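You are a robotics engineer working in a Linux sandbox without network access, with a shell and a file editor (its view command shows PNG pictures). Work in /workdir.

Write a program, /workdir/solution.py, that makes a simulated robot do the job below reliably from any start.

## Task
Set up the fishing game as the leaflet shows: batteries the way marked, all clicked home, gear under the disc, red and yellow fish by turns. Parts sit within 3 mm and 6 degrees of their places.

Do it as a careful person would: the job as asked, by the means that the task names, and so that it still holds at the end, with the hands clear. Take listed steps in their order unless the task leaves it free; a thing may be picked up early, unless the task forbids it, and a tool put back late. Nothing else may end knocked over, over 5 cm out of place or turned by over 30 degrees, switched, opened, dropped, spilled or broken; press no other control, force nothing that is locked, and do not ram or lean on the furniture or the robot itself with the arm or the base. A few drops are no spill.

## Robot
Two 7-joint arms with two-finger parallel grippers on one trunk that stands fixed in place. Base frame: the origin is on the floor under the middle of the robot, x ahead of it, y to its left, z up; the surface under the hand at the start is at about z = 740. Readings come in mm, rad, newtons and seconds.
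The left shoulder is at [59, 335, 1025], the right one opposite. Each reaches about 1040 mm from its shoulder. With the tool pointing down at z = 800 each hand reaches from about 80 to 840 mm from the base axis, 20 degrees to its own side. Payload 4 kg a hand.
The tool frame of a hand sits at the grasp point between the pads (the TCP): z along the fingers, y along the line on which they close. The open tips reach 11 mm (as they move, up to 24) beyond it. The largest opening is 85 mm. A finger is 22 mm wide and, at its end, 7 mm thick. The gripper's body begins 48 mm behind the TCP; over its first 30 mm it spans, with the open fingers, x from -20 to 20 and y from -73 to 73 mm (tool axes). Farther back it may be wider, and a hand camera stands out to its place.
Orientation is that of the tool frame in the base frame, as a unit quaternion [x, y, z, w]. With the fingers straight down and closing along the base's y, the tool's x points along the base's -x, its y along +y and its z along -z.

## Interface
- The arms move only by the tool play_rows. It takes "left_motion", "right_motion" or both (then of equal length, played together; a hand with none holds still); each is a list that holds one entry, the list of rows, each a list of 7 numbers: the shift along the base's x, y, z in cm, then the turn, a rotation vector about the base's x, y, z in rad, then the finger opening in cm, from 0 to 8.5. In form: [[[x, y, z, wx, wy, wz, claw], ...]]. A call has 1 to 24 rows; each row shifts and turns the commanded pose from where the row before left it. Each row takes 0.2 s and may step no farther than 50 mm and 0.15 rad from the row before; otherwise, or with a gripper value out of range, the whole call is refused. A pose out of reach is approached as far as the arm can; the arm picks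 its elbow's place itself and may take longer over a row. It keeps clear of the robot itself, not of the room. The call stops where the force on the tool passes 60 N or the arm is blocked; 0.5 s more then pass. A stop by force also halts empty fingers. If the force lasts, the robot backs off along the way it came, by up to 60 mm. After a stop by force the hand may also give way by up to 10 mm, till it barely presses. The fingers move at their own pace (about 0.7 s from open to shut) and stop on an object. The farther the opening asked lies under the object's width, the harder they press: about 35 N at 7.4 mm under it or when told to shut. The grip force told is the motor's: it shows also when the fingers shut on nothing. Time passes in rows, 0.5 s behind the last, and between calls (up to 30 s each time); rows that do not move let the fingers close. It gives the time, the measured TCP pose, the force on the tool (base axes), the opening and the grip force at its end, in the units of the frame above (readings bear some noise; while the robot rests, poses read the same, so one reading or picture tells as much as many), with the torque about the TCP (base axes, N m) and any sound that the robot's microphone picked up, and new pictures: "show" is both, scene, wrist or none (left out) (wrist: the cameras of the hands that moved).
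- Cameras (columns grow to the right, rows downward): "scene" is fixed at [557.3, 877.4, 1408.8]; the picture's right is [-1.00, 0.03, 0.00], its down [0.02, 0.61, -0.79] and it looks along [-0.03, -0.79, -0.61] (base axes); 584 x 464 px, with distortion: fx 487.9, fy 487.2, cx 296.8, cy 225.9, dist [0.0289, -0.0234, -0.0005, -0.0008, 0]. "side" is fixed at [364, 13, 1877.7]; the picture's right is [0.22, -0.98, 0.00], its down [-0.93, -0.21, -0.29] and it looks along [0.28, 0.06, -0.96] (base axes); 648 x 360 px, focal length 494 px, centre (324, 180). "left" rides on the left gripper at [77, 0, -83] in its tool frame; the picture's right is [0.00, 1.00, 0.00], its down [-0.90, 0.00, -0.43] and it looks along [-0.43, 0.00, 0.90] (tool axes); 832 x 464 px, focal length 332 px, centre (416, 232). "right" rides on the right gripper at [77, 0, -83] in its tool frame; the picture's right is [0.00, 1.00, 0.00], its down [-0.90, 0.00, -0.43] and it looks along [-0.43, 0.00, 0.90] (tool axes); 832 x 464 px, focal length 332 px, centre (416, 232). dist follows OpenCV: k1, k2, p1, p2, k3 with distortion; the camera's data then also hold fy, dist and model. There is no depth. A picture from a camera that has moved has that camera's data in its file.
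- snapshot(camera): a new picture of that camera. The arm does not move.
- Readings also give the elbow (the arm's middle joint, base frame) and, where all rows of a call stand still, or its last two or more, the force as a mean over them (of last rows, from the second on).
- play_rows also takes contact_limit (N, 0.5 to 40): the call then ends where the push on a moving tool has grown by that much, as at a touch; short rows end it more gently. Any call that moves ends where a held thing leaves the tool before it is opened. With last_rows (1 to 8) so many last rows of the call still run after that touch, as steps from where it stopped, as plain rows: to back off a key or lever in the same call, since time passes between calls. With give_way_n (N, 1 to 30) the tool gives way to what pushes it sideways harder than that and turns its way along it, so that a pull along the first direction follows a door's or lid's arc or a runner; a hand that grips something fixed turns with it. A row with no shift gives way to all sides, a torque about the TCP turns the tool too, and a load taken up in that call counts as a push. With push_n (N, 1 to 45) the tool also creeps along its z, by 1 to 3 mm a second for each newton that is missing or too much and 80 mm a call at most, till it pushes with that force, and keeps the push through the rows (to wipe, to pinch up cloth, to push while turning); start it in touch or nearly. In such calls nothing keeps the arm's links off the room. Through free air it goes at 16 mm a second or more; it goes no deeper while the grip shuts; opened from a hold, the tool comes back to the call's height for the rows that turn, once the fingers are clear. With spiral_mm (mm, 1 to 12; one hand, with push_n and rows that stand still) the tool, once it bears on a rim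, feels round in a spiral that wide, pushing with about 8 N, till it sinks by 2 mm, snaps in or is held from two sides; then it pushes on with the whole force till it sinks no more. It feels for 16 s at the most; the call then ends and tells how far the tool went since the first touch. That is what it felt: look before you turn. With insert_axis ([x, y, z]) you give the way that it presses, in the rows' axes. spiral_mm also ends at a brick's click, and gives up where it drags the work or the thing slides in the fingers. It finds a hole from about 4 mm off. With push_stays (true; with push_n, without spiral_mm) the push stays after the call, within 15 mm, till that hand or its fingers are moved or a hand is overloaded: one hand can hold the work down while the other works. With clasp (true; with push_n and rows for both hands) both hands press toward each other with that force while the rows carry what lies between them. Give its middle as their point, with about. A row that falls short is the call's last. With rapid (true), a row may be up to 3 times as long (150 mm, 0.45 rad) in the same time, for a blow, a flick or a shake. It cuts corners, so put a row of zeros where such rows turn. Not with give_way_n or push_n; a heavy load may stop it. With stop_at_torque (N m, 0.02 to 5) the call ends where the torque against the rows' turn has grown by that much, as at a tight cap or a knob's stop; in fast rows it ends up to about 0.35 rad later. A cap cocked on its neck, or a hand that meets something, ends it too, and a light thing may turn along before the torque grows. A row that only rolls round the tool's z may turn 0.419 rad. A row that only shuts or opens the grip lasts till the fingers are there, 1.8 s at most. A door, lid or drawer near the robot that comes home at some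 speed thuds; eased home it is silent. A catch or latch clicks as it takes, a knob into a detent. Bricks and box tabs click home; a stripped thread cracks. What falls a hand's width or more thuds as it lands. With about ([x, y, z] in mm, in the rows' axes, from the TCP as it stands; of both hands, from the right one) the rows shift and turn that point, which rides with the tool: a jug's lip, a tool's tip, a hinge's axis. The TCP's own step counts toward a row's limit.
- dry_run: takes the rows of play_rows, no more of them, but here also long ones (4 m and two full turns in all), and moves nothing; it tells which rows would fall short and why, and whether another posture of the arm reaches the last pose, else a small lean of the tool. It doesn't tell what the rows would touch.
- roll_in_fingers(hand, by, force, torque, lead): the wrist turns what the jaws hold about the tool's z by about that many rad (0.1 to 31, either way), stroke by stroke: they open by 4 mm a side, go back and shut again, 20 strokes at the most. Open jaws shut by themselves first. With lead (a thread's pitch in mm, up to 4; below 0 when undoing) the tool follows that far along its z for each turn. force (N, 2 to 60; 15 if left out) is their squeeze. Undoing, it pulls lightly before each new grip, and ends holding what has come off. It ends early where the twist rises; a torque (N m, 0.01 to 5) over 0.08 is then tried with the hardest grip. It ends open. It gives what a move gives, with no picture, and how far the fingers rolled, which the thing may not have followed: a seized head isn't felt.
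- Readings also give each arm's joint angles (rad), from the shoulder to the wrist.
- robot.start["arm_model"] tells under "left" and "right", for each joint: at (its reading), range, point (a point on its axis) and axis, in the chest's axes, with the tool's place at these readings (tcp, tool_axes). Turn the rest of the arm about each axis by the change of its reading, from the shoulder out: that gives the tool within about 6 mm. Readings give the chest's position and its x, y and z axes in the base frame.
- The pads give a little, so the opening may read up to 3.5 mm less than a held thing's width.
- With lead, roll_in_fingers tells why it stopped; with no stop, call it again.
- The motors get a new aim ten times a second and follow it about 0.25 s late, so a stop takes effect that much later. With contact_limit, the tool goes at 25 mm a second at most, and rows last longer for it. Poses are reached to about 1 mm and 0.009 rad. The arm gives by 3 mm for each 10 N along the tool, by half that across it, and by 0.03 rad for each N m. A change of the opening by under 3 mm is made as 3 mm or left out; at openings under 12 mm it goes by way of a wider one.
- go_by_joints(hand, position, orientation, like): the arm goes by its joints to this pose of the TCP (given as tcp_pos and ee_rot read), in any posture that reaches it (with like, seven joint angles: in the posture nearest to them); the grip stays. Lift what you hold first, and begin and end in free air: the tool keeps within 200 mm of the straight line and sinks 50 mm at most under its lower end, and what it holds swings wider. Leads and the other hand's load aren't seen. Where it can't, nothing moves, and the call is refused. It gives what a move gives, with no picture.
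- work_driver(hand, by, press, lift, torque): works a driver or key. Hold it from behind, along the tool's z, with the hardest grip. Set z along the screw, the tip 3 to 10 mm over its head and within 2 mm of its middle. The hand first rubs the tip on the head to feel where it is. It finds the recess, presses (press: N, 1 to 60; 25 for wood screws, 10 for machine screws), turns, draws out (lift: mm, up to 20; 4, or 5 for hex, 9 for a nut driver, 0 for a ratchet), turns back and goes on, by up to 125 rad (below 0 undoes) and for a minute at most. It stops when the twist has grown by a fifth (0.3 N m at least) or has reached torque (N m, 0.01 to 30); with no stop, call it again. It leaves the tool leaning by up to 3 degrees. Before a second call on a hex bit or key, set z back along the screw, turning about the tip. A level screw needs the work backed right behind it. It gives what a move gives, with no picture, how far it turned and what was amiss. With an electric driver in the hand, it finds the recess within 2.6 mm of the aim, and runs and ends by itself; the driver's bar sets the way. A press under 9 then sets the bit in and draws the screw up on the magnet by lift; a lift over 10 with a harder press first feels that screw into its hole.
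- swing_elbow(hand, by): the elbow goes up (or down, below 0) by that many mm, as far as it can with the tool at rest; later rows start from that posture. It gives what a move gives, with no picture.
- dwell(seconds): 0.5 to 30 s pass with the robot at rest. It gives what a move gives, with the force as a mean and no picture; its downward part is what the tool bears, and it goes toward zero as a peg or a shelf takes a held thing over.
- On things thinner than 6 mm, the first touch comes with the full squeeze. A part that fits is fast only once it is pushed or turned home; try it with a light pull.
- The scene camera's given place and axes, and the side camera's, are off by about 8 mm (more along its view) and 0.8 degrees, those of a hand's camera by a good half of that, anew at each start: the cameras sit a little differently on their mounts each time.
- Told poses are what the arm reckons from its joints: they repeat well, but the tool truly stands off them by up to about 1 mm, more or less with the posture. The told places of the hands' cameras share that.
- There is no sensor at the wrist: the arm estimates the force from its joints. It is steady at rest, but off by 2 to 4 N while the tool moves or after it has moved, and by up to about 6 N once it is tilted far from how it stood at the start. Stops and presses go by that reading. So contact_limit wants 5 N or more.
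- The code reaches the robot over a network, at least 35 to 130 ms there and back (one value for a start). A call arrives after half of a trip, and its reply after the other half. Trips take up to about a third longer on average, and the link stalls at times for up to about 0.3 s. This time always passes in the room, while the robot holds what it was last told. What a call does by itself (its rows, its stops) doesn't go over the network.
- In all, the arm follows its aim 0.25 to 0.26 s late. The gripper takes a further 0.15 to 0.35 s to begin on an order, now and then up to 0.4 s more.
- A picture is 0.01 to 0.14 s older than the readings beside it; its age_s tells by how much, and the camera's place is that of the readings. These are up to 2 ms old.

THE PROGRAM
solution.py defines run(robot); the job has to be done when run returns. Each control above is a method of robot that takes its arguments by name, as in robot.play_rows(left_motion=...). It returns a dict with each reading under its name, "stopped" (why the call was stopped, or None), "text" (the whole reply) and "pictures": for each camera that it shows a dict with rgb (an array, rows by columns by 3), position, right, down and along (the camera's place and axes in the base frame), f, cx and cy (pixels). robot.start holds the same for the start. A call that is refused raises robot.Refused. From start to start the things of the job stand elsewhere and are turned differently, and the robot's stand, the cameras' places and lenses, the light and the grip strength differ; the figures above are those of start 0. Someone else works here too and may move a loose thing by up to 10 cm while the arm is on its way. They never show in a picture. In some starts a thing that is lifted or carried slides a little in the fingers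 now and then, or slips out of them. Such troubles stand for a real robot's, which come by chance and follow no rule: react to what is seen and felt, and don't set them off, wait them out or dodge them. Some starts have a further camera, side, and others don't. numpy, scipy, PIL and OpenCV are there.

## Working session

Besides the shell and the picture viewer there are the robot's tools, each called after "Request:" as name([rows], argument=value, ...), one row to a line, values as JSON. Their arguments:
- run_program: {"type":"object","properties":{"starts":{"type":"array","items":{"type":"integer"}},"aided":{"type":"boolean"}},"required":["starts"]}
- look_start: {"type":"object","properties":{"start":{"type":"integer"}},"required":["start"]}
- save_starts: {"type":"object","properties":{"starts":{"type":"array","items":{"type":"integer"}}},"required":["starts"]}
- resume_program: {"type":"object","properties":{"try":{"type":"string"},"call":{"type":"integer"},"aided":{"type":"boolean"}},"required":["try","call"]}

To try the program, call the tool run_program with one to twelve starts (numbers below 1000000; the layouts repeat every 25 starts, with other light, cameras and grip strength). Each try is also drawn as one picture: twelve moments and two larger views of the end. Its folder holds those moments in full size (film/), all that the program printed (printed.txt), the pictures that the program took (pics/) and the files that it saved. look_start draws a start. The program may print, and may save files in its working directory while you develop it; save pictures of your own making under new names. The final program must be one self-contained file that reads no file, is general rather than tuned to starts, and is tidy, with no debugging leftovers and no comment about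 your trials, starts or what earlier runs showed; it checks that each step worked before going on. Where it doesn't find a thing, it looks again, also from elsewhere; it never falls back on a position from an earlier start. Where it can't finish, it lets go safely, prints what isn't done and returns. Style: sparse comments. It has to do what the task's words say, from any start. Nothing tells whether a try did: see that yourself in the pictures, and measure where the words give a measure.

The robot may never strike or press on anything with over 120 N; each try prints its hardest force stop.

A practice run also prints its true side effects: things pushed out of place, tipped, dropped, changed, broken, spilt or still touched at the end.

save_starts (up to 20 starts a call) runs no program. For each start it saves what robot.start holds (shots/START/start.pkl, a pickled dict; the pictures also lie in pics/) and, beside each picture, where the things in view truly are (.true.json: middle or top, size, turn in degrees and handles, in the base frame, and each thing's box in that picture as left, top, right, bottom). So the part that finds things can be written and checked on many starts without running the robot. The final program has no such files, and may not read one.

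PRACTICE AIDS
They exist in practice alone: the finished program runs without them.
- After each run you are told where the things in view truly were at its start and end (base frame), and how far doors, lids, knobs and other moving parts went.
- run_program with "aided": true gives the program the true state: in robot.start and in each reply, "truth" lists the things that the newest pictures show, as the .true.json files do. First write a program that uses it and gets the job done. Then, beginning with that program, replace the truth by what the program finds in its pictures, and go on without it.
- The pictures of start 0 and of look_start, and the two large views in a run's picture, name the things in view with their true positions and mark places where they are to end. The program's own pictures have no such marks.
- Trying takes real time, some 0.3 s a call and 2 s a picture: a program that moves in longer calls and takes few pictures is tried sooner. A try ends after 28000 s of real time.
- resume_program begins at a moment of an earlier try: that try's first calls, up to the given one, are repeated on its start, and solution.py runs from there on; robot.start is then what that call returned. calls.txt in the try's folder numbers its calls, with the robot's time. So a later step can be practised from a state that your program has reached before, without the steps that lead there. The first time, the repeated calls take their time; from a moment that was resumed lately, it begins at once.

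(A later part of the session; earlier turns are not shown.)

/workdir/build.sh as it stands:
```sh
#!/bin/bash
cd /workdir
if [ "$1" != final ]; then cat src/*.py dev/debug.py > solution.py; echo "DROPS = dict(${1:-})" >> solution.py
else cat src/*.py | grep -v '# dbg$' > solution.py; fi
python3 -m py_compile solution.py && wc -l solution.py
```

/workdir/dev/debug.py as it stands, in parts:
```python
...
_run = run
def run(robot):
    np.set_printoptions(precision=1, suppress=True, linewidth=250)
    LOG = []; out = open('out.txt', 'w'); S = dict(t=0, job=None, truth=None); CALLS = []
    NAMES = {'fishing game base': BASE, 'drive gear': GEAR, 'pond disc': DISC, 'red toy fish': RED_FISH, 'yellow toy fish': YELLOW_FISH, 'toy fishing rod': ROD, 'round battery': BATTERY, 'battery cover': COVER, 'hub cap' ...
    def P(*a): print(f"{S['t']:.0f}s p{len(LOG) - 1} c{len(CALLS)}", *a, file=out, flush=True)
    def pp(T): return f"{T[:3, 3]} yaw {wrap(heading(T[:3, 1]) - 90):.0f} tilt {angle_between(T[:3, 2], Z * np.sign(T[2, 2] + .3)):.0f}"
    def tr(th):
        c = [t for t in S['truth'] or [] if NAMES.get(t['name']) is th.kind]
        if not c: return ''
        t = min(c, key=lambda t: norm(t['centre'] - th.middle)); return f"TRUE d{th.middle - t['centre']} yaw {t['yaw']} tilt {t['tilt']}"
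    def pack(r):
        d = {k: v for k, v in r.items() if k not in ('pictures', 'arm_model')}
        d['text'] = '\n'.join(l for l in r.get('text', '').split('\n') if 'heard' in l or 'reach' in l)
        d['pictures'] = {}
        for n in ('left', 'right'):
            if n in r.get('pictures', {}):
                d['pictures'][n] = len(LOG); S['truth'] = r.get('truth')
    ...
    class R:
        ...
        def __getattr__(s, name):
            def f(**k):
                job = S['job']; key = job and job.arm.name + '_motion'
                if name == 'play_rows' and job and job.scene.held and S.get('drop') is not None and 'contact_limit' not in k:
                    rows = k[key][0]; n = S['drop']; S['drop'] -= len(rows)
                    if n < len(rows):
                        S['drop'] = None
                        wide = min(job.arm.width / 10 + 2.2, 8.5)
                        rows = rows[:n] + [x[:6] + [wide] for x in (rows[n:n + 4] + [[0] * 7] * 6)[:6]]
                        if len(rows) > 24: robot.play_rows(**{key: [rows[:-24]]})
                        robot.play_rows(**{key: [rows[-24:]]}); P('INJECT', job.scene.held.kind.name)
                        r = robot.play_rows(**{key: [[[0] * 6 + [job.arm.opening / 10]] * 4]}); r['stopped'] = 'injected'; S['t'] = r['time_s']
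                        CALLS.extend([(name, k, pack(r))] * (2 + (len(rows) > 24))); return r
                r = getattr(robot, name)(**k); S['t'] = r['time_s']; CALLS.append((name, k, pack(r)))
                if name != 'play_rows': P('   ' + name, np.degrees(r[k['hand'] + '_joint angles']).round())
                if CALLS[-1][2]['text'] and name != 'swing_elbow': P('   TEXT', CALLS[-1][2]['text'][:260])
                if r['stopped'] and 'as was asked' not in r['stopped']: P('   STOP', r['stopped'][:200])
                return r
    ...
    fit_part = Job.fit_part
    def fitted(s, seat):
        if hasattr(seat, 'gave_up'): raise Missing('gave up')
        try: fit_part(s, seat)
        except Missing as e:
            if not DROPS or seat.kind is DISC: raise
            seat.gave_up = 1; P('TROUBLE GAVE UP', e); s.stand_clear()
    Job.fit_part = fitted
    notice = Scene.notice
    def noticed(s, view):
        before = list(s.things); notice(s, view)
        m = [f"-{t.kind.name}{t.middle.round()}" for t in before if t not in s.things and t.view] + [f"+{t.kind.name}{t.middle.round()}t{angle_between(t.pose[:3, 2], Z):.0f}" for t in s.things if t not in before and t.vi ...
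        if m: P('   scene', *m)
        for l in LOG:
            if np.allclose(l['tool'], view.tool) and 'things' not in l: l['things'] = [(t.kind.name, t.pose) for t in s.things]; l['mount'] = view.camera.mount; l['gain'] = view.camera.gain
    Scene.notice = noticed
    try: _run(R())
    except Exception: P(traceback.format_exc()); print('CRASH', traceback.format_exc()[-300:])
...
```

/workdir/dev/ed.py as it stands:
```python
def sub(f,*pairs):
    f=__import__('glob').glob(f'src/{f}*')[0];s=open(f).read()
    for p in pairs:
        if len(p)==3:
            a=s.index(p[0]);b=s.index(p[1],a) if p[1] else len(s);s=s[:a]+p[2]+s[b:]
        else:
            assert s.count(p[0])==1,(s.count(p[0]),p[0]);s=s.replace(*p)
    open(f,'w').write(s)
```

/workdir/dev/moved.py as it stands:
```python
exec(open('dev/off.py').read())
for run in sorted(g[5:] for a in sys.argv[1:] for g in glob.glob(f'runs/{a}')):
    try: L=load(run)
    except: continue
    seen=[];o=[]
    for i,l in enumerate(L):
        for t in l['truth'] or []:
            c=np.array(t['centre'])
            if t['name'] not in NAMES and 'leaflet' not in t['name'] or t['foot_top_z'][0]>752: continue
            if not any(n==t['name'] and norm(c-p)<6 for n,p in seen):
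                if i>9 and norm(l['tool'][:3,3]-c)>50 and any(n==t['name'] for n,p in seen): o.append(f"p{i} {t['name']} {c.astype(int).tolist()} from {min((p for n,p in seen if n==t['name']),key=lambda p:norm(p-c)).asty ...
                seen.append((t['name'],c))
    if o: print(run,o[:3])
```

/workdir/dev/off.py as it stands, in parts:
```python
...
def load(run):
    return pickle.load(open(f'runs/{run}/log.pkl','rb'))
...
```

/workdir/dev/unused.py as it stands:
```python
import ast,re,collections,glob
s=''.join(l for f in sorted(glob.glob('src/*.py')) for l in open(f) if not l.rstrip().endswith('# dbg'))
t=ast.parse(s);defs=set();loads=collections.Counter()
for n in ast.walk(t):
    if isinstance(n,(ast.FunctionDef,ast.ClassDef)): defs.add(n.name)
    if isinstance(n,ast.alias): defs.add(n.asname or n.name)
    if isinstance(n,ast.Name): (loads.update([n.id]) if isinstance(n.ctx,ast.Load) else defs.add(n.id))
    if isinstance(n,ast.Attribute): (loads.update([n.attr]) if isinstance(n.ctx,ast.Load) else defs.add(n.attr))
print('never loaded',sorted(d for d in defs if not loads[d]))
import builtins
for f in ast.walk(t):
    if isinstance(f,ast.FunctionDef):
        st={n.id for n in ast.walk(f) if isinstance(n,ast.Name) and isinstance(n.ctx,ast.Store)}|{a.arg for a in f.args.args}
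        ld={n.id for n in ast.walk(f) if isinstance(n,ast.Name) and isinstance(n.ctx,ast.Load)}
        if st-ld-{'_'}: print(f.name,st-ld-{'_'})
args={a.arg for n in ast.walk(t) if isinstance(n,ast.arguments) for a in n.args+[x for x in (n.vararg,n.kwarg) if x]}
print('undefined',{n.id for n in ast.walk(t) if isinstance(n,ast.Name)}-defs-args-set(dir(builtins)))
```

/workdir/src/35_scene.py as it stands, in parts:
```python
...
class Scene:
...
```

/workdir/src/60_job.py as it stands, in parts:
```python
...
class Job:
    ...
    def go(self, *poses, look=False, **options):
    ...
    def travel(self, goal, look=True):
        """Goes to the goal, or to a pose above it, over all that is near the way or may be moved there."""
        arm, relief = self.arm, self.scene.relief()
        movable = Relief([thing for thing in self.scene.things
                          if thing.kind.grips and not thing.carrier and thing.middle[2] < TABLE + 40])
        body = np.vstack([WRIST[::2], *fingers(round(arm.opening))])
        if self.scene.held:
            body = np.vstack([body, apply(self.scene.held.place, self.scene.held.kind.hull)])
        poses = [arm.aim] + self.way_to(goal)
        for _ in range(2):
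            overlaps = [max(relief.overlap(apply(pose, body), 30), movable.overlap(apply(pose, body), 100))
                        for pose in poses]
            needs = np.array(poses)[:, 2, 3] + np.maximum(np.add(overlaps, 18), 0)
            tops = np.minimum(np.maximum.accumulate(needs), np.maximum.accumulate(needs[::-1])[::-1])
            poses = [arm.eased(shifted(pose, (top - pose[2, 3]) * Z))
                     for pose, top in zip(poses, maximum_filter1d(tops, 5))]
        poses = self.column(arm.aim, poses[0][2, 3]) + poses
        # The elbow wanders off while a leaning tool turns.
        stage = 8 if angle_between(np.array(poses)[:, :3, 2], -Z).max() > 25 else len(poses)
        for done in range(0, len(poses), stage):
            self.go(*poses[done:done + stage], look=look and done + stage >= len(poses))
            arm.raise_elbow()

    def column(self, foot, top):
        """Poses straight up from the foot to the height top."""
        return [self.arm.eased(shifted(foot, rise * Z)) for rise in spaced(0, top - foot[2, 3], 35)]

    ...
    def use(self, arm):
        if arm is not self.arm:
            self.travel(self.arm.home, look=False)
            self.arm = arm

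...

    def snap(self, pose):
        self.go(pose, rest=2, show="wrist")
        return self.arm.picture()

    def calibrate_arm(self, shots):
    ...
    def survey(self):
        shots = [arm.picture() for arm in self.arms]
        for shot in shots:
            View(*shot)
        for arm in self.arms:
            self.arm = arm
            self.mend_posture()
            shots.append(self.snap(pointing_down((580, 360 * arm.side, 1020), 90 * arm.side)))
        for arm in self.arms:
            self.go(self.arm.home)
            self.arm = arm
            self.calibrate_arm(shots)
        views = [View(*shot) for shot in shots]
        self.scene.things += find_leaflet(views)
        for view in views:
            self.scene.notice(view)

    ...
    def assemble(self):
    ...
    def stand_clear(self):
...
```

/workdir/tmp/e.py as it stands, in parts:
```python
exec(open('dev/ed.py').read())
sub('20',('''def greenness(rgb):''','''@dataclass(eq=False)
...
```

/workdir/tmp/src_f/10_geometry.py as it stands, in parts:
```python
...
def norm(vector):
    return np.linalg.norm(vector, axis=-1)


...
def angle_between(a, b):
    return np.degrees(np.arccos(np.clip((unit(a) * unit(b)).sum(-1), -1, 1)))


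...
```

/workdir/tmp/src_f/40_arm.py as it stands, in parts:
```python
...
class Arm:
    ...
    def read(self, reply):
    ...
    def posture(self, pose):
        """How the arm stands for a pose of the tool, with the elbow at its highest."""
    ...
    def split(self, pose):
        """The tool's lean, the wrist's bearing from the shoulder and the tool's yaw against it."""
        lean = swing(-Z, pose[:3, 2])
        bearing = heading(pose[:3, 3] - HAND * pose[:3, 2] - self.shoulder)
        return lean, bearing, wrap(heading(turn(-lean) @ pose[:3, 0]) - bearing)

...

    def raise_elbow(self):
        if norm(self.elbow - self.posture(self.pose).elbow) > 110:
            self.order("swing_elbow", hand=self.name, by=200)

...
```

```bash
cd /workdir && export OMP_NUM_THREADS=1 && python - <<'E'
exec(open('dev/ed.py').read())
sub('40',("""    def raise_elbow(self):
        if norm(self.elbow - self.posture(self.pose).elbow) > 110:
""","""    def raise_elbow(self, slack):
        if norm(self.elbow - self.posture(self.pose).elbow) > slack:
"""))
sub('60',("        # The elbow wanders off while","\n    def column","""        # The elbow wanders off as the tool turns, and faster if the tool leans.
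        leaning = angle_between(np.array(poses)[:, :3, 2], -Z).max() > 25
        stage = 8 if leaning else len(poses) if self.scene.held else 12
        for done in range(0, len(poses), stage):
            arm.raise_elbow(110 if self.scene.held else 50)
            self.go(*poses[done:done + stage], look=look and done + stage >= len(poses))
        arm.raise_elbow(110)
"""),
("""    def snap(self, pose):
        self.go(pose, rest=2, show="wrist")
""","""    def snap(self, pose):
        self.travel(pose, look=False)
        self.go(self.arm.aim, rest=1, show="wrist")
"""),
("            self.go(self.arm.home)\n","            self.travel(self.arm.home, look=False)\n"),
("""def run(robot):""",None,'''def run(robot):
    job = Job(robot)
    try:
        job.assemble()
    except Exception as problem:
        left = ", ".join(seat.kind.name for seat in job.seats if not seat.home) if job.seats else "all parts"
        print(f"Stopped: {problem}. Not fitted: {left or 'nothing, but the last check is not done'}.")
    job.stand_clear()
'''))
s=open('dev/debug.py').read()
s=s.replace("    notice = Scene.notice\n","""    assemble = Job.assemble
    def assembled(s):
        try: assemble(s)
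        except (Missing, Trouble): raise
        except Exception: P(traceback.format_exc()); print('CRASH', traceback.format_exc()[-300:]); raise
    Job.assemble = assembled
    notice = Scene.notice
""")
s=s.replace("if name != 'play_rows': P(","if name == 'go_by_joints': P(")
open('dev/debug.py','w').write(s)
E
./build.sh
```

```text
2130 solution.py
```

Request:
run_program(starts=[600,601,603,605,607,610,613,617,621,622,624,608], aided=true)

```text
start 600: the program ran to its end; ended at 818 s after 372 calls; force stops 0; side effects: none; picture: runs/025_start600/film.png
truly, at the start (base frame, mm): fishing game base middle [660.0, 31.0, 776.0], turned -1.0 degrees; drive gear middle [548.0, -182.0, 745.0], turned 152.0 degrees; pond disc middle [531.0, 250.0, 760.0], turned -56.0 degrees; red toy fish middle [705.0, 251.0, 760.0], turned -62.0 degrees; yellow toy fish middle [750.0, 196.0, 760.0], turned -113.0 degrees; red toy fish middle [691.0, 395.0, 760.0], turned -59.0 degrees; yellow toy fish middle [539.0, 475.0, 760.0], turned -135.0 degrees; red toy fish middle [748.0, 367.0, 760.0], turned 152.0 degrees; yellow toy fish middle [849.0, 415.0, 760.0], turned 150.0 degrees; toy fishing rod middle [715.0, -208.0, 820.0], turned -88.0 degrees; toy fishing rod middle [716.0, -264.0, 820.0], turned -88.0 degrees; round battery middle [739.0, -425.0, 753.0], turned 21.0 degrees; round battery middle [717.0, -345.0, 753.0], turned -37.0 degrees; battery cover middle [803.0, -195.0, 758.0], turned 108.0 degrees; hub cap middle [894.0, -239.0, 749.0], turned -29.0 degrees
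truly, at the end (base frame, mm): fishing game base middle [660.0, 31.0, 776.0], turned -1.0 degrees; drive gear middle [677.0, 31.0, 765.0], turned 178.0 degrees; pond disc middle [618.0, 33.0, 783.0], turned -59.0 degrees; red toy fish middle [592.0, 79.0, 795.0], turned -1.0 degrees; yellow toy fish middle [565.0, 32.0, 795.0], turned -11.0 degrees; red toy fish middle [673.0, 33.0, 795.0], turned 0.0 degrees; yellow toy fish middle [645.0, 80.0, 795.0], turned 3.0 degrees; red toy fish middle [593.0, -14.0, 795.0], turned 3.0 degrees; yellow toy fish middle [646.0, -15.0, 795.0], turned 132.0 degrees; toy fishing rod middle [763.0, -37.0, 830.0], turned -7.0 degrees; toy fishing rod middle [764.0, 91.0, 830.0], turned -36.0 degrees; round battery middle [751.0, 45.0, 773.0], turned -1.0 degrees; round battery middle [750.0, 15.0, 773.0], turned -2.0 degrees; battery cover middle [750.0, 30.0, 786.0], turned 179.0 degrees; hub cap middle [618.0, 32.0, 815.0], turned -42.0 degrees; parts holder middle [664.0, -238.0, 760.0], turned -88.0 degrees

start 601: the program ran to its end; ended at 756 s after 330 calls; force stops 0; side effects: none; picture: runs/025_start601/film.png
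truly, at the start (base frame, mm): fishing game base middle [425.0, -30.0, 776.0], turned 4.0 degrees; drive gear middle [779.0, -278.0, 745.0], turned 59.0 degrees; pond disc middle [498.0, 216.0, 760.0], turned -18.0 degrees; red toy fish middle [727.0, 116.0, 760.0], turned 31.0 degrees; yellow toy fish middle [723.0, 201.0, 760.0], turned -73.0 degrees; red toy fish middle [799.0, 157.0, 760.0], turned -180.0 degrees; yellow toy fish middle [592.0, 365.0, 760.0], turned 138.0 degrees; red toy fish middle [564.0, 455.0, 760.0], turned 88.0 degrees; yellow toy fish middle [696.0, 297.0, 760.0], turned -164.0 degrees; toy fishing rod middle [579.0, -242.0, 820.0], turned -124.0 degrees; toy fishing rod middle [548.0, -289.0, 820.0], turned -124.0 degrees; round battery middle [714.0, -66.0, 753.0], turned -11.0 degrees; round battery middle [775.0, -172.0, 753.0], turned -87.0 degrees; battery cover middle [854.0, -406.0, 758.0], turned 171.0 degrees; hub cap middle [589.0, -391.0, 749.0], turned -54.0 degrees; parts holder middle [520.0, -237.0, 760.0], turned -124.0 degrees
truly, at the end (base frame, mm): fishing game base middle [425.0, -30.0, 776.0], turned 4.0 degrees; drive gear middle [441.0, -29.0, 765.0], turned 95.0 degrees; pond disc middle [383.0, -33.0, 783.0], turned 5.0 degrees; red toy fish middle [352.0, 10.0, 795.0], turned 2.0 degrees; yellow toy fish middle [406.0, 15.0, 795.0], turned 5.0 degrees; red toy fish middle [360.0, -82.0, 795.0], turned 6.0 degrees; yellow toy fish middle [330.0, -39.0, 795.0], turned 5.0 degrees; red toy fish middle [437.0, -28.0, 795.0], turned 5.0 degrees; yellow toy fish middle [414.0, -78.0, 795.0], turned 5.0 degrees; toy fishing rod middle [533.0, -89.0, 830.0], turned -3.0 degrees; toy fishing rod middle [523.0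, 39.0, 830.0], turned -8.0 degrees; round battery middle [513.0, -9.0, 773.0], turned 3.0 degrees; round battery middle [516.0, -39.0, 773.0], turned 5.0 degrees; battery cover middle [514.0, -24.0, 786.0], turned -176.0 degrees; hub cap middle [383.0, -33.0, 814.0], turned -50.0 degrees; parts holder middle [520.0, -237.0, 760.0], turned -124.0 degrees

start 603: the program ran to its end; ended at 818 s after 357 calls; force stops 0; side effects: none; picture: runs/025_start603/film.png
truly, at the start (base frame, mm): fishing game base middle [465.0, -192.0, 776.0], turned 14.0 degrees; drive gear middle [662.0, -123.0, 745.0], turned 75.0 degrees; pond disc middle [404.0, 84.0, 760.0], turned -156.0 degrees; red toy fish middle [777.0, -76.0, 760.0], turned 116.0 degrees; yellow toy fish middle [719.0, 29.0, 760.0], turned -134.0 degrees; red toy fish middle [787.0, 176.0, 760.0], turned 96.0 degrees; yellow toy fish middle [433.0, 234.0, 760.0], turned -54.0 degrees; red toy fish middle [506.0, 241.0, 760.0], turned -47.0 degrees; yellow toy fish middle [721.0, 259.0, 760.0], turned -48.0 degrees; toy fishing rod middle [665.0, -374.0, 820.0], turned -85.0 degrees; toy fishing rod middle [670.0, -430.0, 820.0], turned -85.0 degrees; round battery middle [727.0, -253.0, 753.0], turned -26.0 degrees; round battery middle [650.0, -12.0, 753.0], turned -52.0 degrees; battery cover middle [677.0, -514.0, 758.0], turned -95.0 degrees; hub cap middle [901.0, -389.0, 749.0], turned 128.0 degrees; parts holder middle [616.0, -406.0, 760.0], turned -85.0 degrees
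truly, at the end (base frame, mm): fishing game base middle [465.0, -192.0, 776.0], turned 14.0 degrees; drive gear middle [481.0, -188.0, 765.0], turned 103.0 degrees; pond disc middle [424.0, -202.0, 783.0], turned 135.0 degrees; red toy fish middle [410.0, -255.0, 795.0], turned 17.0 degrees; yellow toy fish middle [463.0, -241.0, 795.0], turned 16.0 degrees; red toy fish middle [386.0, -165.0, 795.0], turned 15.0 degrees; yellow toy fish middle [373.0, -216.0, 795.0], turned 17.0 degrees; red toy fish middle [477.0, -188.0, 795.0], turned 17.0 degrees; yellow toy fish middle [439.0, -150.0, 795.0], turned 16.0 degrees; toy fishing rod middle [551.0, -107.0, 830.0], turned 9.0 degrees; toy fishing rod middle [583.0, -231.0, 830.0], turned 17.0 degrees; round battery middle [556.0, -185.0, 773.0], turned 15.0 degrees; round battery middle [549.0, -155.0, 773.0], turned 14.0 degrees; battery cover middle [553.0, -170.0, 786.0], turned 15.0 degrees; hub cap middle [425.0, -202.0, 814.0], turned 48.0 degrees; parts holder middle [616.0, -406.0, 760.0], turned -85.0 degrees
Trying again: the gear cannot be lined up as it is held.
Trying again: the rod has slipped out of the fingers.

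start 605: the program ran to its end; ended at 667 s after 304 calls; force stops 0; side effects: none; picture: runs/025_start605/film.png
truly, at the start (base frame, mm): fishing game base middle [622.0, -79.0, 776.0], turned -87.0 degrees; drive gear middle [455.0, -88.0, 745.0], turned 43.0 degrees; pond disc middle [499.0, 209.0, 760.0], turned -71.0 degrees; red toy fish middle [765.0, 113.0, 760.0], turned -147.0 degrees; yellow toy fish middle [714.0, 163.0, 760.0], turned -83.0 degrees; red toy fish middle [673.0, 216.0, 760.0], turned -82.0 degrees; yellow toy fish middle [516.0, 400.0, 760.0], turned -16.0 degrees; red toy fish middle [608.0, 363.0, 760.0], turned -99.0 degrees; yellow toy fish middle [765.0, 310.0, 760.0], turned 174.0 degrees; toy fishing rod middle [671.0, -267.0, 820.0], turned -90.0 degrees; toy fishing rod middle [672.0, -323.0, 820.0], turned -90.0 degrees; round battery middle [460.0, -27.0, 753.0], turned -95.0 degrees; round battery middle [784.0, -320.0, 753.0], turned 26.0 degrees; battery cover middle [553.0, -410.0, 758.0], turned 123.0 degrees; hub cap middle [749.0, -486.0, 749.0], turned 6.0 degrees; parts holder middle [620.0, -295.0, 760.0], turned -90.0 degrees
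truly, at the end (base frame, mm): fishing game base middle [622.0, -79.0, 776.0], turned -87.0 degrees; drive gear middle [623.0, -95.0, 765.0], turned 3.0 degrees; pond disc middle [620.0, -37.0, 783.0], turned -86.0 degrees; red toy fish middle [573.0, -13.0, 795.0], turned -86.0 degrees; yellow toy fish middle [669.0, -61.0, 795.0], turned -83.0 degrees; red toy fish middle [665.0, -6.0, 795.0], turned -84.0 degrees; yellow toy fish middle [616.0, 17.0, 795.0], turned -87.0 degrees; red toy fish middle [623.0, -90.0, 795.0], turned 16.0 degrees; yellow toy fish middle [575.0, -67.0, 795.0], turned -84.0 degrees; toy fishing rod middle [561.0, -185.0, 830.0], turned -98.0 degrees; toy fishing rod middle [689.0, -178.0, 830.0], turned -109.0 degrees; round battery middle [642.0, -168.0, 773.0], turned -87.0 degrees; round battery middle [612.0, -169.0, 773.0], turned -86.0 degrees; battery cover middle [627.0, -168.0, 786.0], turned 94.0 degrees; hub cap middle [620.0, -37.0, 814.0], turned 11.0 degrees; parts holder middle [620.0, -295.0, 760.0], turned -90.0 degrees

start 607: the program ran to its end; ended at 758 s after 329 calls; force stops 0; side effects: none; picture: runs/025_start607/film.png
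truly, at the start (base frame, mm): fishing game base middle [632.0, 19.0, 776.0], turned 90.0 degrees; drive gear middle [541.0, -331.0, 745.0], turned 147.0 degrees; pond disc middle [498.0, 322.0, 760.0], turned -103.0 degrees; red toy fish middle [753.0, 235.0, 760.0], turned 51.0 degrees; yellow toy fish middle [675.0, 190.0, 760.0], turned 93.0 degrees; red toy fish middle [771.0, 387.0, 760.0], turned 57.0 degrees; yellow toy fish middle [530.0, 502.0, 760.0], turned -172.0 degrees; red toy fish middle [576.0, 525.0, 760.0], turned 96.0 degrees; yellow toy fish middle [571.0, 458.0, 760.0], turned 93.0 degrees; toy fishing rod middle [695.0, -203.0, 820.0], turned -111.0 degrees; toy fishing rod middle [675.0, -255.0, 820.0], turned -111.0 degrees; round battery middle [488.0, 28.0, 753.0], turned 159.0 degrees; round battery middle [639.0, -398.0, 753.0], turned 53.0 degrees; battery cover middle [429.0, -69.0, 758.0], turned -50.0 degrees; hub cap middle [460.0, -167.0, 749.0], turned 113.0 degrees; parts holder middle [637.0, -210.0, 760.0], turned -111.0 degrees
truly, at the end (base frame, mm): fishing game base middle [632.0, 19.0, 776.0], turned 90.0 degrees; drive gear middle [632.0, 36.0, 765.0], turned 180.0 degrees; pond disc middle [632.0, -23.0, 783.0], turned -87.0 degrees; red toy fish middle [588.0, -53.0, 795.0], turned 92.0 degrees; yellow toy fish middle [584.0, 1.0, 795.0], turned 93.0 degrees; red toy fish middle [681.0, -46.0, 795.0], turned 94.0 degrees; yellow toy fish middle [635.0, -76.0, 795.0], turned 28.0 degrees; red toy fish middle [629.0, 30.0, 795.0], turned 93.0 degrees; yellow toy fish middle [677.0, 8.0, 795.0], turned 97.0 degrees; toy fishing rod middle [693.0, 124.0, 830.0], turned -95.0 degrees; toy fishing rod middle [570.0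, 122.0, 830.0], turned 80.0 degrees; round battery middle [617.0, 109.0, 773.0], turned 90.0 degrees; round battery middle [647.0, 109.0, 773.0], turned 91.0 degrees; battery cover middle [632.0, 109.0, 786.0], turned -90.0 degrees; hub cap middle [632.0, -23.0, 814.0], turned 114.0 degrees; parts holder middle [637.0, -210.0, 760.0], turned -111.0 degrees
Trying again: the battery is not between the fingers.

start 610: the program ran to its end; ended at 672 s after 299 calls; force stops 0; side effects: none; picture: runs/025_start610/film.png
truly, at the start (base frame, mm): fishing game base middle [651.0, -107.0, 776.0], turned -7.0 degrees; drive gear middle [736.0, -447.0, 745.0], turned 74.0 degrees; pond disc middle [432.0, 169.0, 760.0], turned 146.0 degrees; red toy fish middle [725.0, 48.0, 760.0], turned -77.0 degrees; yellow toy fish middle [605.0, 185.0, 760.0], turned -91.0 degrees; red toy fish middle [750.0, 222.0, 760.0], turned -129.0 degrees; yellow toy fish middle [467.0, 370.0, 760.0], turned 145.0 degrees; red toy fish middle [552.0, 371.0, 760.0], turned 160.0 degrees; yellow toy fish middle [787.0, 305.0, 760.0], turned 175.0 degrees; toy fishing rod middle [531.0, -262.0, 820.0], turned -70.0 degrees; toy fishing rod middle [550.0, -315.0, 820.0], turned -70.0 degrees; round battery middle [450.0, -356.0, 763.0], turned 18.0 degrees; round battery middle [642.0, -284.0, 753.0], turned -90.0 degrees; battery cover middle [822.0, -434.0, 758.0], turned -148.0 degrees; hub cap middle [778.0, -299.0, 749.0], turned -15.0 degrees; parts holder middle [492.0, -306.0, 760.0], turned -70.0 degrees
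truly, at the end (base frame, mm): fishing game base middle [651.0, -107.0, 776.0], turned -7.0 degrees; drive gear middle [667.0, -109.0, 765.0], turned 82.0 degrees; pond disc middle [609.0, -102.0, 783.0], turned 174.0 degrees; red toy fish middle [664.0, -108.0, 795.0], turned -4.0 degrees; yellow toy fish middle [642.0, -59.0, 795.0], turned 0.0 degrees; red toy fish middle [579.0, -146.0, 795.0], turned -5.0 degrees; yellow toy fish middle [556.0, -97.0, 795.0], turned -6.0 degrees; red toy fish middle [587.0, -54.0, 795.0], turned -69.0 degrees; yellow toy fish middle [632.0, -153.0, 795.0], turned -179.0 degrees; toy fishing rod middle [745.0, -184.0, 830.0], turned -41.0 degrees; toy fishing rod middle [760.0, -57.0, 830.0], turned -46.0 degrees; round battery middle [739.0, -132.0, 773.0], turned -7.0 degrees; round battery middle [742.0, -103.0, 773.0], turned -7.0 degrees; battery cover middle [740.0, -118.0, 786.0], turned 173.0 degrees; hub cap middle [609.0, -103.0, 814.0], turned -31.0 degrees; parts holder middle [492.0, -306.0, 760.0], turned -70.0 degrees

start 613: the program ran to its end; ended at 719 s after 321 calls; force stops 0; side effects: none; picture: runs/025_start613/film.png
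truly, at the start (base frame, mm): fishing game base middle [545.0, -176.0, 776.0], turned -16.0 degrees; drive gear middle [660.0, -478.0, 745.0], turned -106.0 degrees; pond disc middle [451.0, 100.0, 760.0], turned 151.0 degrees; red toy fish middle [755.0, -46.0, 760.0], turned 93.0 degrees; yellow toy fish middle [682.0, 103.0, 760.0], turned -97.0 degrees; red toy fish middle [716.0, 184.0, 760.0], turned -45.0 degrees; yellow toy fish middle [467.0, 253.0, 760.0], turned -98.0 degrees; red toy fish middle [518.0, 274.0, 760.0], turned -135.0 degrees; yellow toy fish middle [598.0, 215.0, 760.0], turned -100.0 degrees; toy fishing rod middle [646.0, -357.0, 820.0], turned -90.0 degrees; toy fishing rod middle [646.0, -413.0, 820.0], turned -90.0 degrees; round battery middle [429.0, -371.0, 753.0], turned -48.0 degrees; round battery middle [812.0, -339.0, 753.0], turned -131.0 degrees; battery cover middle [717.0, -368.0, 758.0], turned 175.0 degrees; hub cap middle [450.0, -490.0, 749.0], turned 175.0 degrees; parts holder middle [595.0, -385.0, 760.0], turned -90.0 degrees
truly, at the end (base frame, mm): fishing game base middle [545.0, -176.0, 776.0], turned -16.0 degrees; drive gear middle [561.0, -180.0, 765.0], turned -16.0 degrees; pond disc middle [505.0, -164.0, 783.0], turned 164.0 degrees; red toy fish middle [466.0, -201.0, 795.0], turned -15.0 degrees; yellow toy fish middle [453.0, -150.0, 795.0], turned -7.0 degrees; red toy fish middle [557.0, -178.0, 795.0], turned -14.0 degrees; yellow toy fish middle [519.0, -216.0, 795.0], turned -19.0 degrees; red toy fish middle [491.0, -112.0, 795.0], turned -10.0 degrees; yellow toy fish middle [543.0, -126.0, 795.0], turned -14.0 degrees; toy fishing rod middle [627.0, -268.0, 830.0], turned -12.0 degrees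; toy fishing rod middle [662.0, -145.0, 830.0], turned -19.0 degrees; round battery middle [636.0, -186.0, 773.0], turned -16.0 degrees; round battery middle [628.0, -215.0, 773.0], turned -16.0 degrees; battery cover middle [632.0, -200.0, 786.0], turned 164.0 degrees; hub cap middle [505.0, -164.0, 814.0], turned -177.0 degrees; parts holder middle [595.0, -385.0, 760.0], turned -90.0 degrees

start 617: the program ran to its end; ended at 723 s after 315 calls; force stops 0; side effects: none; picture: runs/025_start617/film.png
truly, at the start (base frame, mm): fishing game base middle [449.0, 16.0, 776.0], turned 0.0 degrees; drive gear middle [696.0, -239.0, 745.0], turned -114.0 degrees; pond disc middle [563.0, 234.0, 760.0], turned -177.0 degrees; red toy fish middle [745.0, 83.0, 760.0], turned 77.0 degrees; yellow toy fish middle [756.0, 152.0, 760.0], turned 26.0 degrees; red toy fish middle [749.0, 239.0, 760.0], turned -116.0 degrees; yellow toy fish middle [581.0, 451.0, 760.0], turned -9.0 degrees; red toy fish middle [529.0, 420.0, 760.0], turned -134.0 degrees; yellow toy fish middle [739.0, 310.0, 760.0], turned -51.0 degrees; toy fishing rod middle [623.0, -311.0, 820.0], turned -113.0 degrees; toy fishing rod middle [601.0, -362.0, 820.0], turned -113.0 degrees; round battery middle [627.0, -114.0, 753.0], turned -176.0 degrees; round battery middle [669.0, 58.0, 753.0], turned -111.0 degrees; battery cover middle [379.0, -361.0, 758.0], turned -65.0 degrees; hub cap middle [706.0, -350.0, 749.0], turned 85.0 degrees; parts holder middle [564.0, -317.0, 760.0], turned -113.0 degrees
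truly, at the end (base frame, mm): fishing game base middle [449.0, 16.0, 776.0], turned 0.0 degrees; drive gear middle [465.0, 16.0, 765.0], turned 180.0 degrees; pond disc middle [407.0, 16.0, 783.0], turned 179.0 degrees; red toy fish middle [378.0, -30.0, 795.0], turned -6.0 degrees; yellow toy fish middle [433.0, -31.0, 795.0], turned -1.0 degrees; red toy fish middle [381.0, 63.0, 795.0], turned -4.0 degrees; yellow toy fish middle [434.0, 63.0, 795.0], turned 0.0 degrees; red toy fish middle [460.0, 15.0, 795.0], turned 3.0 degrees; yellow toy fish middle [353.0, 17.0, 795.0], turned -2.0 degrees; toy fishing rod middle [552.0, -51.0, 830.0], turned 10.0 degrees; toy fishing rod middle [552.0, 76.0, 830.0], turned -9.0 degrees; round battery middle [538.0, 0.0, 773.0], turned 0.0 degrees; round battery middle [539.0, 30.0, 773.0], turned 0.0 degrees; battery cover middle [539.0, 15.0, 786.0], turned -1.0 degrees; hub cap middle [407.0, 16.0, 814.0], turned 148.0 degrees; parts holder middle [564.0, -317.0, 760.0], turned -113.0 degrees

start 621: the program ran to its end; ended at 716 s after 327 calls; force stops 0; side effects: none; picture: runs/025_start621/film.png
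truly, at the start (base frame, mm): fishing game base middle [581.0, -135.0, 776.0], turned 3.0 degrees; drive gear middle [403.0, -374.0, 745.0], turned -83.0 degrees; pond disc middle [564.0, 137.0, 760.0], turned -131.0 degrees; red toy fish middle [792.0, 127.0, 760.0], turned 94.0 degrees; yellow toy fish middle [772.0, 70.0, 760.0], turned -106.0 degrees; red toy fish middle [897.0, 138.0, 760.0], turned 109.0 degrees; yellow toy fish middle [407.0, 228.0, 760.0], turned -62.0 degrees; red toy fish middle [452.0, 290.0, 760.0], turned -176.0 degrees; yellow toy fish middle [651.0, 332.0, 760.0], turned 131.0 degrees; toy fishing rod middle [590.0, -274.0, 820.0], turned -92.0 degrees; toy fishing rod middle [588.0, -330.0, 820.0], turned -92.0 degrees; round battery middle [691.0, -383.0, 753.0], turned 70.0 degrees; round battery middle [668.0, -309.0, 753.0], turned 84.0 degrees; battery cover middle [546.0, -574.0, 758.0], turned 70.0 degrees; hub cap middle [564.0, -433.0, 749.0], turned -115.0 degrees; parts holder middle [538.0, -300.0, 760.0], turned -92.0 degrees
truly, at the end (base frame, mm): fishing game base middle [581.0, -135.0, 776.0], turned 3.0 degrees; drive gear middle [597.0, -134.0, 765.0], turned -88.0 degrees; pond disc middle [539.0, -137.0, 783.0], turned -116.0 degrees; red toy fish middle [508.0, -92.0, 795.0], turned 2.0 degrees; yellow toy fish middle [570.0, -182.0, 795.0], turned -120.0 degrees; red toy fish middle [515.0, -186.0, 795.0], turned 0.0 degrees; yellow toy fish middle [563.0, -89.0, 795.0], turned -68.0 degrees; red toy fish middle [593.0, -134.0, 795.0], turned 1.0 degrees; yellow toy fish middle [485.0, -140.0, 795.0], turned 46.0 degrees; toy fishing rod middle [680.0, -68.0, 830.0], turned -21.0 degrees; toy fishing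 rod middle [688.0, -196.0, 830.0], turned 6.0 degrees; round battery middle [670.0, -115.0, 773.0], turned 4.0 degrees; round battery middle [671.0, -145.0, 773.0], turned 3.0 degrees; battery cover middle [671.0, -130.0, 786.0], turned 3.0 degrees; hub cap middle [539.0, -137.0, 814.0], turned -115.0 degrees; parts holder middle [538.0, -300.0, 760.0], turned -92.0 degrees

start 622: the program ran to its end; ended at 801 s after 353 calls; force stops 0; side effects: none; picture: runs/025_start622/film.png
truly, at the start (base frame, mm): fishing game base middle [575.0, -18.0, 776.0], turned 174.0 degrees; drive gear middle [443.0, -262.0, 745.0], turned 92.0 degrees; pond disc middle [480.0, 206.0, 760.0], turned -11.0 degrees; red toy fish middle [729.0, 129.0, 760.0], turned -154.0 degrees; yellow toy fish middle [707.0, 228.0, 760.0], turned 133.0 degrees; red toy fish middle [746.0, 302.0, 760.0], turned -119.0 degrees; yellow toy fish middle [468.0, 419.0, 760.0], turned 152.0 degrees; red toy fish middle [605.0, 391.0, 760.0], turned 141.0 degrees; yellow toy fish middle [675.0, 300.0, 760.0], turned 94.0 degrees; toy fishing rod middle [664.0, -199.0, 820.0], turned -85.0 degrees; toy fishing rod middle [669.0, -255.0, 820.0], turned -85.0 degrees; round battery middle [767.0, -261.0, 753.0], turned 85.0 degrees; round battery middle [436.0, -152.0, 753.0], turned 54.0 degrees; battery cover middle [665.0, -428.0, 758.0], turned -136.0 degrees; hub cap middle [844.0, -353.0, 749.0], turned -133.0 degrees; parts holder middle [615.0, -232.0, 760.0], turned -85.0 degrees
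truly, at the end (base frame, mm): fishing game base middle [576.0, -18.0, 776.0], turned 174.0 degrees; drive gear middle [560.0, -17.0, 765.0], turned 82.0 degrees; pond disc middle [617.0, -23.0, 783.0], turned -5.0 degrees; red toy fish middle [640.0, -72.0, 795.0], turned 171.0 degrees; yellow toy fish middle [587.0, -67.0, 795.0], turned 170.0 degrees; red toy fish middle [648.0, 21.0, 795.0], turned -180.0 degrees; yellow toy fish middle [671.0, -28.0, 795.0], turned 170.0 degrees; red toy fish middle [565.0, -19.0, 795.0], turned -166.0 degrees; yellow toy fish middle [594.0, 25.0, 795.0], turned 173.0 degrees; toy fishing rod middle [480.0, 59.0, 830.0], turned 166.0 degrees; toy fishing rod middle [466.0, -69.0, 830.0], turned 169.0 degrees; round battery middle [488.0, 6.0, 773.0], turned 173.0 degrees; round battery middle [485.0, -23.0, 773.0], turned 174.0 degrees; battery cover middle [486.0, -9.0, 786.0], turned 174.0 degrees; hub cap middle [617.0, -23.0, 815.0], turned -146.0 degrees; parts holder middle [615.0, -232.0, 760.0], turned -85.0 degrees
Trying again: the battery has slipped out of the fingers.
Trying again: the cover is not between the fingers.

start 624: the program ran to its end; ended at 754 s after 341 calls; force stops 0; side effects: none; picture: runs/025_start624/film.png
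truly, at the start (base frame, mm): fishing game base middle [464.0, -52.0, 776.0], turned -172.0 degrees; drive gear middle [568.0, -348.0, 745.0], turned 59.0 degrees; pond disc middle [531.0, 224.0, 760.0], turned -92.0 degrees; red toy fish middle [672.0, 213.0, 760.0], turned -49.0 degrees; yellow toy fish middle [791.0, 59.0, 760.0], turned -102.0 degrees; red toy fish middle [754.0, 244.0, 760.0], turned -20.0 degrees; yellow toy fish middle [585.0, 413.0, 760.0], turned -14.0 degrees; red toy fish middle [778.0, 407.0, 760.0], turned -94.0 degrees; yellow toy fish middle [819.0, 168.0, 760.0], turned -51.0 degrees; toy fishing rod middle [664.0, -237.0, 820.0], turned -108.0 degrees; toy fishing rod middle [647.0, -290.0, 820.0], turned -108.0 degrees; round battery middle [650.0, -386.0, 753.0], turned 117.0 degrees; round battery middle [514.0, -412.0, 753.0], turned -94.0 degrees; battery cover middle [740.0, -452.0, 758.0], turned 148.0 degrees; hub cap middle [769.0, -161.0, 749.0], turned 89.0 degrees; parts holder middle [607.0, -248.0, 760.0], turned -108.0 degrees
truly, at the end (base frame, mm): fishing game base middle [464.0, -52.0, 776.0], turned -172.0 degrees; drive gear middle [449.0, -54.0, 765.0], turned 98.0 degrees; pond disc middle [506.0, -47.0, 783.0], turned -111.0 degrees; red toy fish middle [453.0, -54.0, 795.0], turned -169.0 degrees; yellow toy fish middle [559.0, -39.0, 795.0], turned -171.0 degrees; red toy fish middle [525.0, 3.0, 795.0], turned -167.0 degrees; yellow toy fish middle [485.0, -97.0, 795.0], turned -174.0 degrees; red toy fish middle [540.0, -89.0, 795.0], turned -167.0 degrees; yellow toy fish middle [471.0, -4.0, 795.0], turned -171.0 degrees; toy fishing rod middle [369.0, -127.0, 830.0], turned -173.0 degrees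; toy fishing rod middle [352.0, -1.0, 830.0], turned -177.0 degrees; round battery middle [373.0, -50.0, 773.0], turned -171.0 degrees; round battery middle [377.0, -80.0, 773.0], turned -171.0 degrees; battery cover middle [375.0, -65.0, 786.0], turned -172.0 degrees; hub cap middle [506.0, -46.0, 814.0], turned 91.0 degrees; parts holder middle [607.0, -248.0, 760.0], turned -108.0 degrees
Trying again: the gear is not between the fingers.

start 608: the program ran to its end; ended at 677 s after 305 calls; force stops 0; side effects: none; picture: runs/025_start608/film.png
truly, at the start (base frame, mm): fishing game base middle [451.0, -150.0, 776.0], turned -1.0 degrees; drive gear middle [699.0, -354.0, 745.0], turned -152.0 degrees; pond disc middle [507.0, 83.0, 760.0], turned -146.0 degrees; red toy fish middle [722.0, -57.0, 760.0], turned -4.0 degrees; yellow toy fish middle [726.0, 140.0, 760.0], turned -174.0 degrees; red toy fish middle [708.0, 15.0, 760.0], turned -129.0 degrees; yellow toy fish middle [519.0, 279.0, 760.0], turned 26.0 degrees; red toy fish middle [647.0, 313.0, 760.0], turned 11.0 degrees; yellow toy fish middle [704.0, 217.0, 760.0], turned -52.0 degrees; toy fishing rod middle [528.0, -320.0, 820.0], turned -80.0 degrees; toy fishing rod middle [538.0, -375.0, 820.0], turned -80.0 degrees; round battery middle [650.0, -266.0, 753.0], turned -56.0 degrees; round battery middle [675.0, -192.0, 753.0], turned 135.0 degrees; battery cover middle [458.0, -555.0, 758.0], turned 76.0 degrees; hub cap middle [662.0, -550.0, 749.0], turned 111.0 degrees; parts holder middle [482.0, -357.0, 760.0], turned -80.0 degrees
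truly, at the end (base frame, mm): fishing game base middle [451.0, -150.0, 776.0], turned -1.0 degrees; drive gear middle [467.0, -150.0, 765.0], turned 176.0 degrees; pond disc middle [409.0, -149.0, 783.0], turned -120.0 degrees; red toy fish middle [381.0, -103.0, 795.0], turned 2.0 degrees; yellow toy fish middle [435.0, -197.0, 795.0], turned -2.0 degrees; red toy fish middle [381.0, -196.0, 795.0], turned -2.0 degrees; yellow toy fish middle [437.0, -103.0, 795.0], turned 5.0 degrees; red toy fish middle [463.0, -150.0, 795.0], turned -1.0 degrees; yellow toy fish middle [356.0, -149.0, 795.0], turned 0.0 degrees; toy fishing rod middle [554.0, -217.0, 830.0], turned -1.0 degrees; toy fishing rod middle [554.0, -89.0, 830.0], turned -11.0 degrees; round battery middle [541.0, -136.0, 773.0], turned 0.0 degrees; round battery middle [541.0, -166.0, 773.0], turned 0.0 degrees; battery cover middle [541.0, -151.0, 786.0], turned -1.0 degrees; hub cap middle [409.0, -149.0, 814.0], turned 117.0 degrees; parts holder middle [482.0, -357.0, 760.0], turned -80.0 degrees
Trying again: the gear has slipped out of the fingers.
```

```bash
cd /workdir && export OMP_NUM_THREADS=1 && python - <<'E'
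import pickle,numpy as np,glob
np.set_printoptions(precision=0,suppress=True,linewidth=200)
for f in sorted(glob.glob('runs/025*/calls.pkl')):
    S,C=pickle.load(open(f,'rb'))
    E=np.array([r['right_elbow'] for n,k,r in C]);i=E[:,1].argmin();F=np.array([r['left_elbow'] for n,k,r in C]);j=F[:,1].argmax()
    d=[np.linalg.norm(np.subtract(r[k['hand']+'_tcp_pos'],C[m-1][2][k['hand']+'_tcp_pos'] if m else S[k['hand']+'_tcp_pos'])) for m,(n,k,r) in enumerate(C) if n=='swing_elbow']
    print(f[5:17],E[i],np.array(C[i][2]['right_tcp_pos']),F[j],'swings',len(d),round(max(d),1),open(f.replace('calls.pkl','out.txt')).read().split()[-2])
E
python dev/moved.py '025*' | cut -c1-200; grep -h "STOP\|go_by\|reach\|TROUBLE" runs/025*/out.txt | cut -c1-160; sed -n '/DONE cover/,/DONE gear/p' runs/025_start603/out.txt | cut -c1-230
```

```text
025_start600 [ 385. -466. 1255.] [ 735. -428.  774.] [ 159.  409. 1426.] swings 18 0.9 315
025_start601 [ 255. -450. 1378.] [ 486. -244. 1013.] [ 164.  393. 1428.] swings 23 1.0 300
025_start603 [ 221. -459. 1392.] [ 472. -269. 1086.] [ 165.  389. 1428.] swings 14 0.7 311
025_start605 [ 359. -443. 1299.] [ 673. -489.  908.] [ 157.  406. 1427.] swings 16 1.0 300
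025_start607 [ 357. -463. 1292.] [ 636. -401.  774.] [ 336.  499. 1294.] swings 8 0.6 295
025_start608 [ 221. -506. 1372.] [ 456. -297. 1057.] [ 160.  400. 1428.] swings 15 0.6 293
025_start610 [ 238. -513. 1359.] [ 460. -290. 1032.] [ 435.  397. 1203.] swings 13 0.9 301
025_start613 [ 294. -463. 1348.] [ 450. -490.  767.] [ 156.  404. 1428.] swings 17 1.3 317
025_start617 [ 165. -392. 1428.] [ 421. -511.  980.] [ 357.  416. 1310.] swings 19 1.3 297
025_start621 [ 328. -488. 1308.] [ 546. -575.  789.] [ 161.  398. 1428.] swings 21 1.2 293
025_start622 [ 252. -426. 1387.] [ 495. -226. 1059.] [ 295.  448. 1353.] swings 22 1.2 300
025_start624 [ 302. -427. 1355.] [ 569. -348.  901.] [ 158.  404. 1427.] swings 29 1.0 291
025_start600 ['p25 round battery [455, -15, 753] from [717, -345, 753]', 'p42 battery cover [425, -14, 758] from [803, -195, 758]']
025_start601 ['p37 drive gear [617, -29, 745] from [779, -278, 745]']
025_start603 ['p11 round battery [790, -327, 753] from [727, -253, 753]', 'p48 drive gear [512, 0, 745] from [511, -1, 756]', 'p117 toy fishing rod [669, -119, 810] from [665, -374, 820]']
025_start607 ['p20 round battery [711, -440, 753] from [639, -398, 753]']
025_start622 ['p22 round battery [761, -259, 753] from [767, -261, 753]', 'p41 battery cover [625, -386, 758] from [665, -428, 758]']
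025_start624 ['p34 drive gear [478, -337, 745] from [568, -348, 745]']
14s p1 c4    go_by_joints [-5.  5.  1. 99. -0. 76. 96.]
279s p45 c122 TROUBLE in line_up the gear cannot be lined up as it is held [ 481.4 -187.9  811.7] yaw -167 tilt 1 w 26.6
708s p117 c311    STOP stopped in row 19 (right hand): the held thing left the tool; the commanded pose is now the measured one
708s p117 c311 TROUBLE in line_up the rod has slipped out of the fingers [ 618.1 -112.3  946.7] yaw -102 tilt 0 w 0.0
144s p20 c63 TROUBLE in take the battery is not between the fingers [ 636.5 -401.4  773.5] yaw -127 tilt 20 w 38.8
232s p36 c107    STOP stopped in row 5 (right hand): the held thing left the tool; the commanded pose is now the measured one
232s p36 c107 TROUBLE in line_up the gear has slipped out of the fingers [ 465.5 -150.7  811.7] yaw -180 tilt 0 w 15.5
159s p21 c72    STOP stopped in row 5 (right hand): the held thing left the tool; the commanded pose is now the measured one
159s p21 c72 TROUBLE in take the battery has slipped out of the fingers [ 767.  -262.4  810.3] yaw 86 tilt 10 w 14.8
260s p41 c115 TROUBLE in take the cover is not between the fingers [ 666.1 -429.4  789.4] yaw -135 tilt 0 w 26.9
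236s p34 c110 TROUBLE in take the gear is not between the fingers [ 568.4 -347.6  766.5] yaw 59 tilt 0 w 40.1
249s p38 c108 DONE cover cpu 3
249s p38 c108   plan gear 1.7 (0.2s) right w 26.7 [ 661.6 -123.5  766.9] yaw 165 tilt 0 -> seat [ 480.6 -188.2  786.6] yaw -166 tilt 0 | thing [ 661.6 -123.5  740. ] yaw -15 tilt 0 TRUE d[-0.4 -0.5  0.5] yaw 75.0 tilt 0
252s p39 c109   plan gear 1.2 (0.2s) right w 26.7 [ 661.7 -123.5  766.9] yaw 165 tilt 0 -> seat [ 479.7 -188.6  786.6] yaw -166 tilt 0 | thing [ 661.7 -123.5  740. ] yaw -15 tilt 0 TRUE d[-0.3 -0.5  0.5] yaw 75.0 tilt 0
256s p40 c111   plan gear 1.3 (0.2s) right w 26.7 [ 661.6 -123.3  766.9] yaw 164 tilt 0 -> seat [ 479.5 -188.3  786.7] yaw -166 tilt 0 | thing [ 661.6 -123.3  740. ] yaw -16 tilt 0 TRUE d[-0.4 -0.3  0.5] yaw 75.0 tilt 0
264s p42 c115    held [ 661.2 -123.1  740. ] yaw -15 tilt 0 TRUE d[-0.8 -0.1  0.5] yaw 75.0 tilt 0
266s p42 c116  took w 26.6
270s p43 c117    held [ 478.4 -189.1  821.3] yaw 14 tilt 0 TRUE d[-0.6 -0.1 -0.2] yaw 122.0 tilt 0
274s p44 c119    held [ 480.5 -188.3  784.8] yaw 14 tilt 0 TRUE d[-0.5 -0.3 -0.7] yaw 122.0 tilt 0
274s p44 c119   lined 1.2 [253.0, 0.89] [ 424.3 -202.5  739.9] yaw 14 tilt 0 TRUE d[ 0.  -0.2  0.4] yaw 14.0 tilt 0
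279s p45 c122    held SLID [-0.  0. -4.] 0.0 [ 480.9 -187.8  788.9] yaw 14 tilt 0 TRUE d[-0.1  0.1  3.4] yaw 122.0 tilt 0
279s p45 c122 TROUBLE in line_up the gear cannot be lined up as it is held [ 481.4 -187.9  811.7] yaw -167 tilt 1 w 26.6
284s p46 c123    held [512.6   0.3 810.4] yaw 39 tilt 0 TRUE d[1.7 0.3 2.9] yaw 129.0 tilt 0
288s p47 c125    held [513.4  -0.3 753.7] yaw 39 tilt 0 TRUE d[2.5 0.7 3.2] yaw 129.0 tilt 0
288s p47 c125   lined 1.2 [54.0, 0.77] [ 423.3 -204.5  739.6] yaw 14 tilt 0 TRUE d[-0.9 -2.3  0.1] yaw 14.0 tilt 0
296s p48 c130  put gear short 3.5 TRUE d[0.2 0.5 0.5] yaw 129.0 tilt 0
302s p49 c132   plan gear 1.5 (0.2s) right w 26.7 [511.7  -0.4 766.9] yaw -146 tilt 0 -> seat [ 480.7 -189.2  786.8] yaw -166 tilt 0 | thing [511.7  -0.4 740. ] yaw 34 tilt 0 TRUE d[-0.3 -0.4  0.5] yaw 129.0 tilt 0
305s p50 c133   plan gear 1.3 (0.2s) right w 26.7 [511.4   0.1 766.9] yaw -143 tilt 0 -> seat [ 480.4 -188.6  786.7] yaw -166 tilt 0 | thing [511.4   0.1 740. ] yaw 37 tilt 0 TRUE d[-0.6  0.1  0.5] yaw 129.0 tilt 0
309s p51 c135   plan gear 1.3 (0.2s) right w 26.7 [511.4  -0.  766.9] yaw -142 tilt 0 -> seat [ 479.7 -189.2  786.8] yaw -166 tilt 0 | thing [511.4  -0.  740. ] yaw 38 tilt 0 TRUE d[-0.6 -0.   0.5] yaw 129.0 tilt 0
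317s p53 c139    held [511.2  -0.1 740. ] yaw 40 tilt 0 TRUE d[-0.8 -0.1 -0.5] yaw 129.0 tilt 0
319s p53 c140  took w 26.6
322s p54 c141    held [ 480.7 -190.2  809.4] yaw 14 tilt 0 TRUE d[-0.3 -0.2 -0.1] yaw 102.0 tilt 0
326s p55 c143    held [ 480.5 -188.7  784.9] yaw 14 tilt 0 TRUE d[-0.5 -0.7  0.4] yaw 103.0 tilt 0
326s p55 c143   lined 1.2 [253.0, 0.88] [ 424.3 -202.7  739.9] yaw 14 tilt 0 TRUE d[-0.  -0.4  0.5] yaw 14.0 tilt 0
335s p56 c148  put gear short 0.0 TRUE d[-0.3 -0.5  0.5] yaw 103.0 tilt 0
338s p57 c149  in_place True gear [1, 0, 2, 0]
338s p57 c149 DONE gear cpu 9
```

```bash
cd /workdir && export OMP_NUM_THREADS=1 && cp -r src tmp/src_g && ./build.sh final && python dev/unused.py; grep -n "#" solution.py | grep -v "^[0-9]*:# ----" ; grep -n "open(\|pickle\|truth\|dbg\|print(" solution.py; awk 'length>120' solution.py | wc -l; python dev/replay.py solution.py 025_start622
```

```text
2019 solution.py
never loaded ['_', '__init__', '__post_init__', 'run']
depth {'self'}
cells {'self'}
spots {'self'}
undefined {'trouble', 'problem', 'refusal'}
1504:    # ---- moving and looking
1561:        # The elbow wanders off as the tool turns, and faster if the tool leans.
1638:    # ---- first looks
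1695:    # ---- taking
1795:    # ---- putting
1897:    # ---- troubles
1942:    # ---- the steps
1939:        print(f"The {part.kind.name} does not sit in its place.")
1969:                print(f"Trying again: {trouble}.")
2018:        print(f"Stopped: {problem}. Not fitted: {left or 'nothing, but the last check is not done'}.")
0
import 89 logs 63
40 192; Trying again: the battery has slipped out of the fingers.
80 208; Trying again: the cover is not between the fingers.
120 202; 160 204; 200 208; 240 208; 280 222; 320 220; 
replayed 353 353 peak 254 cpu 55
```

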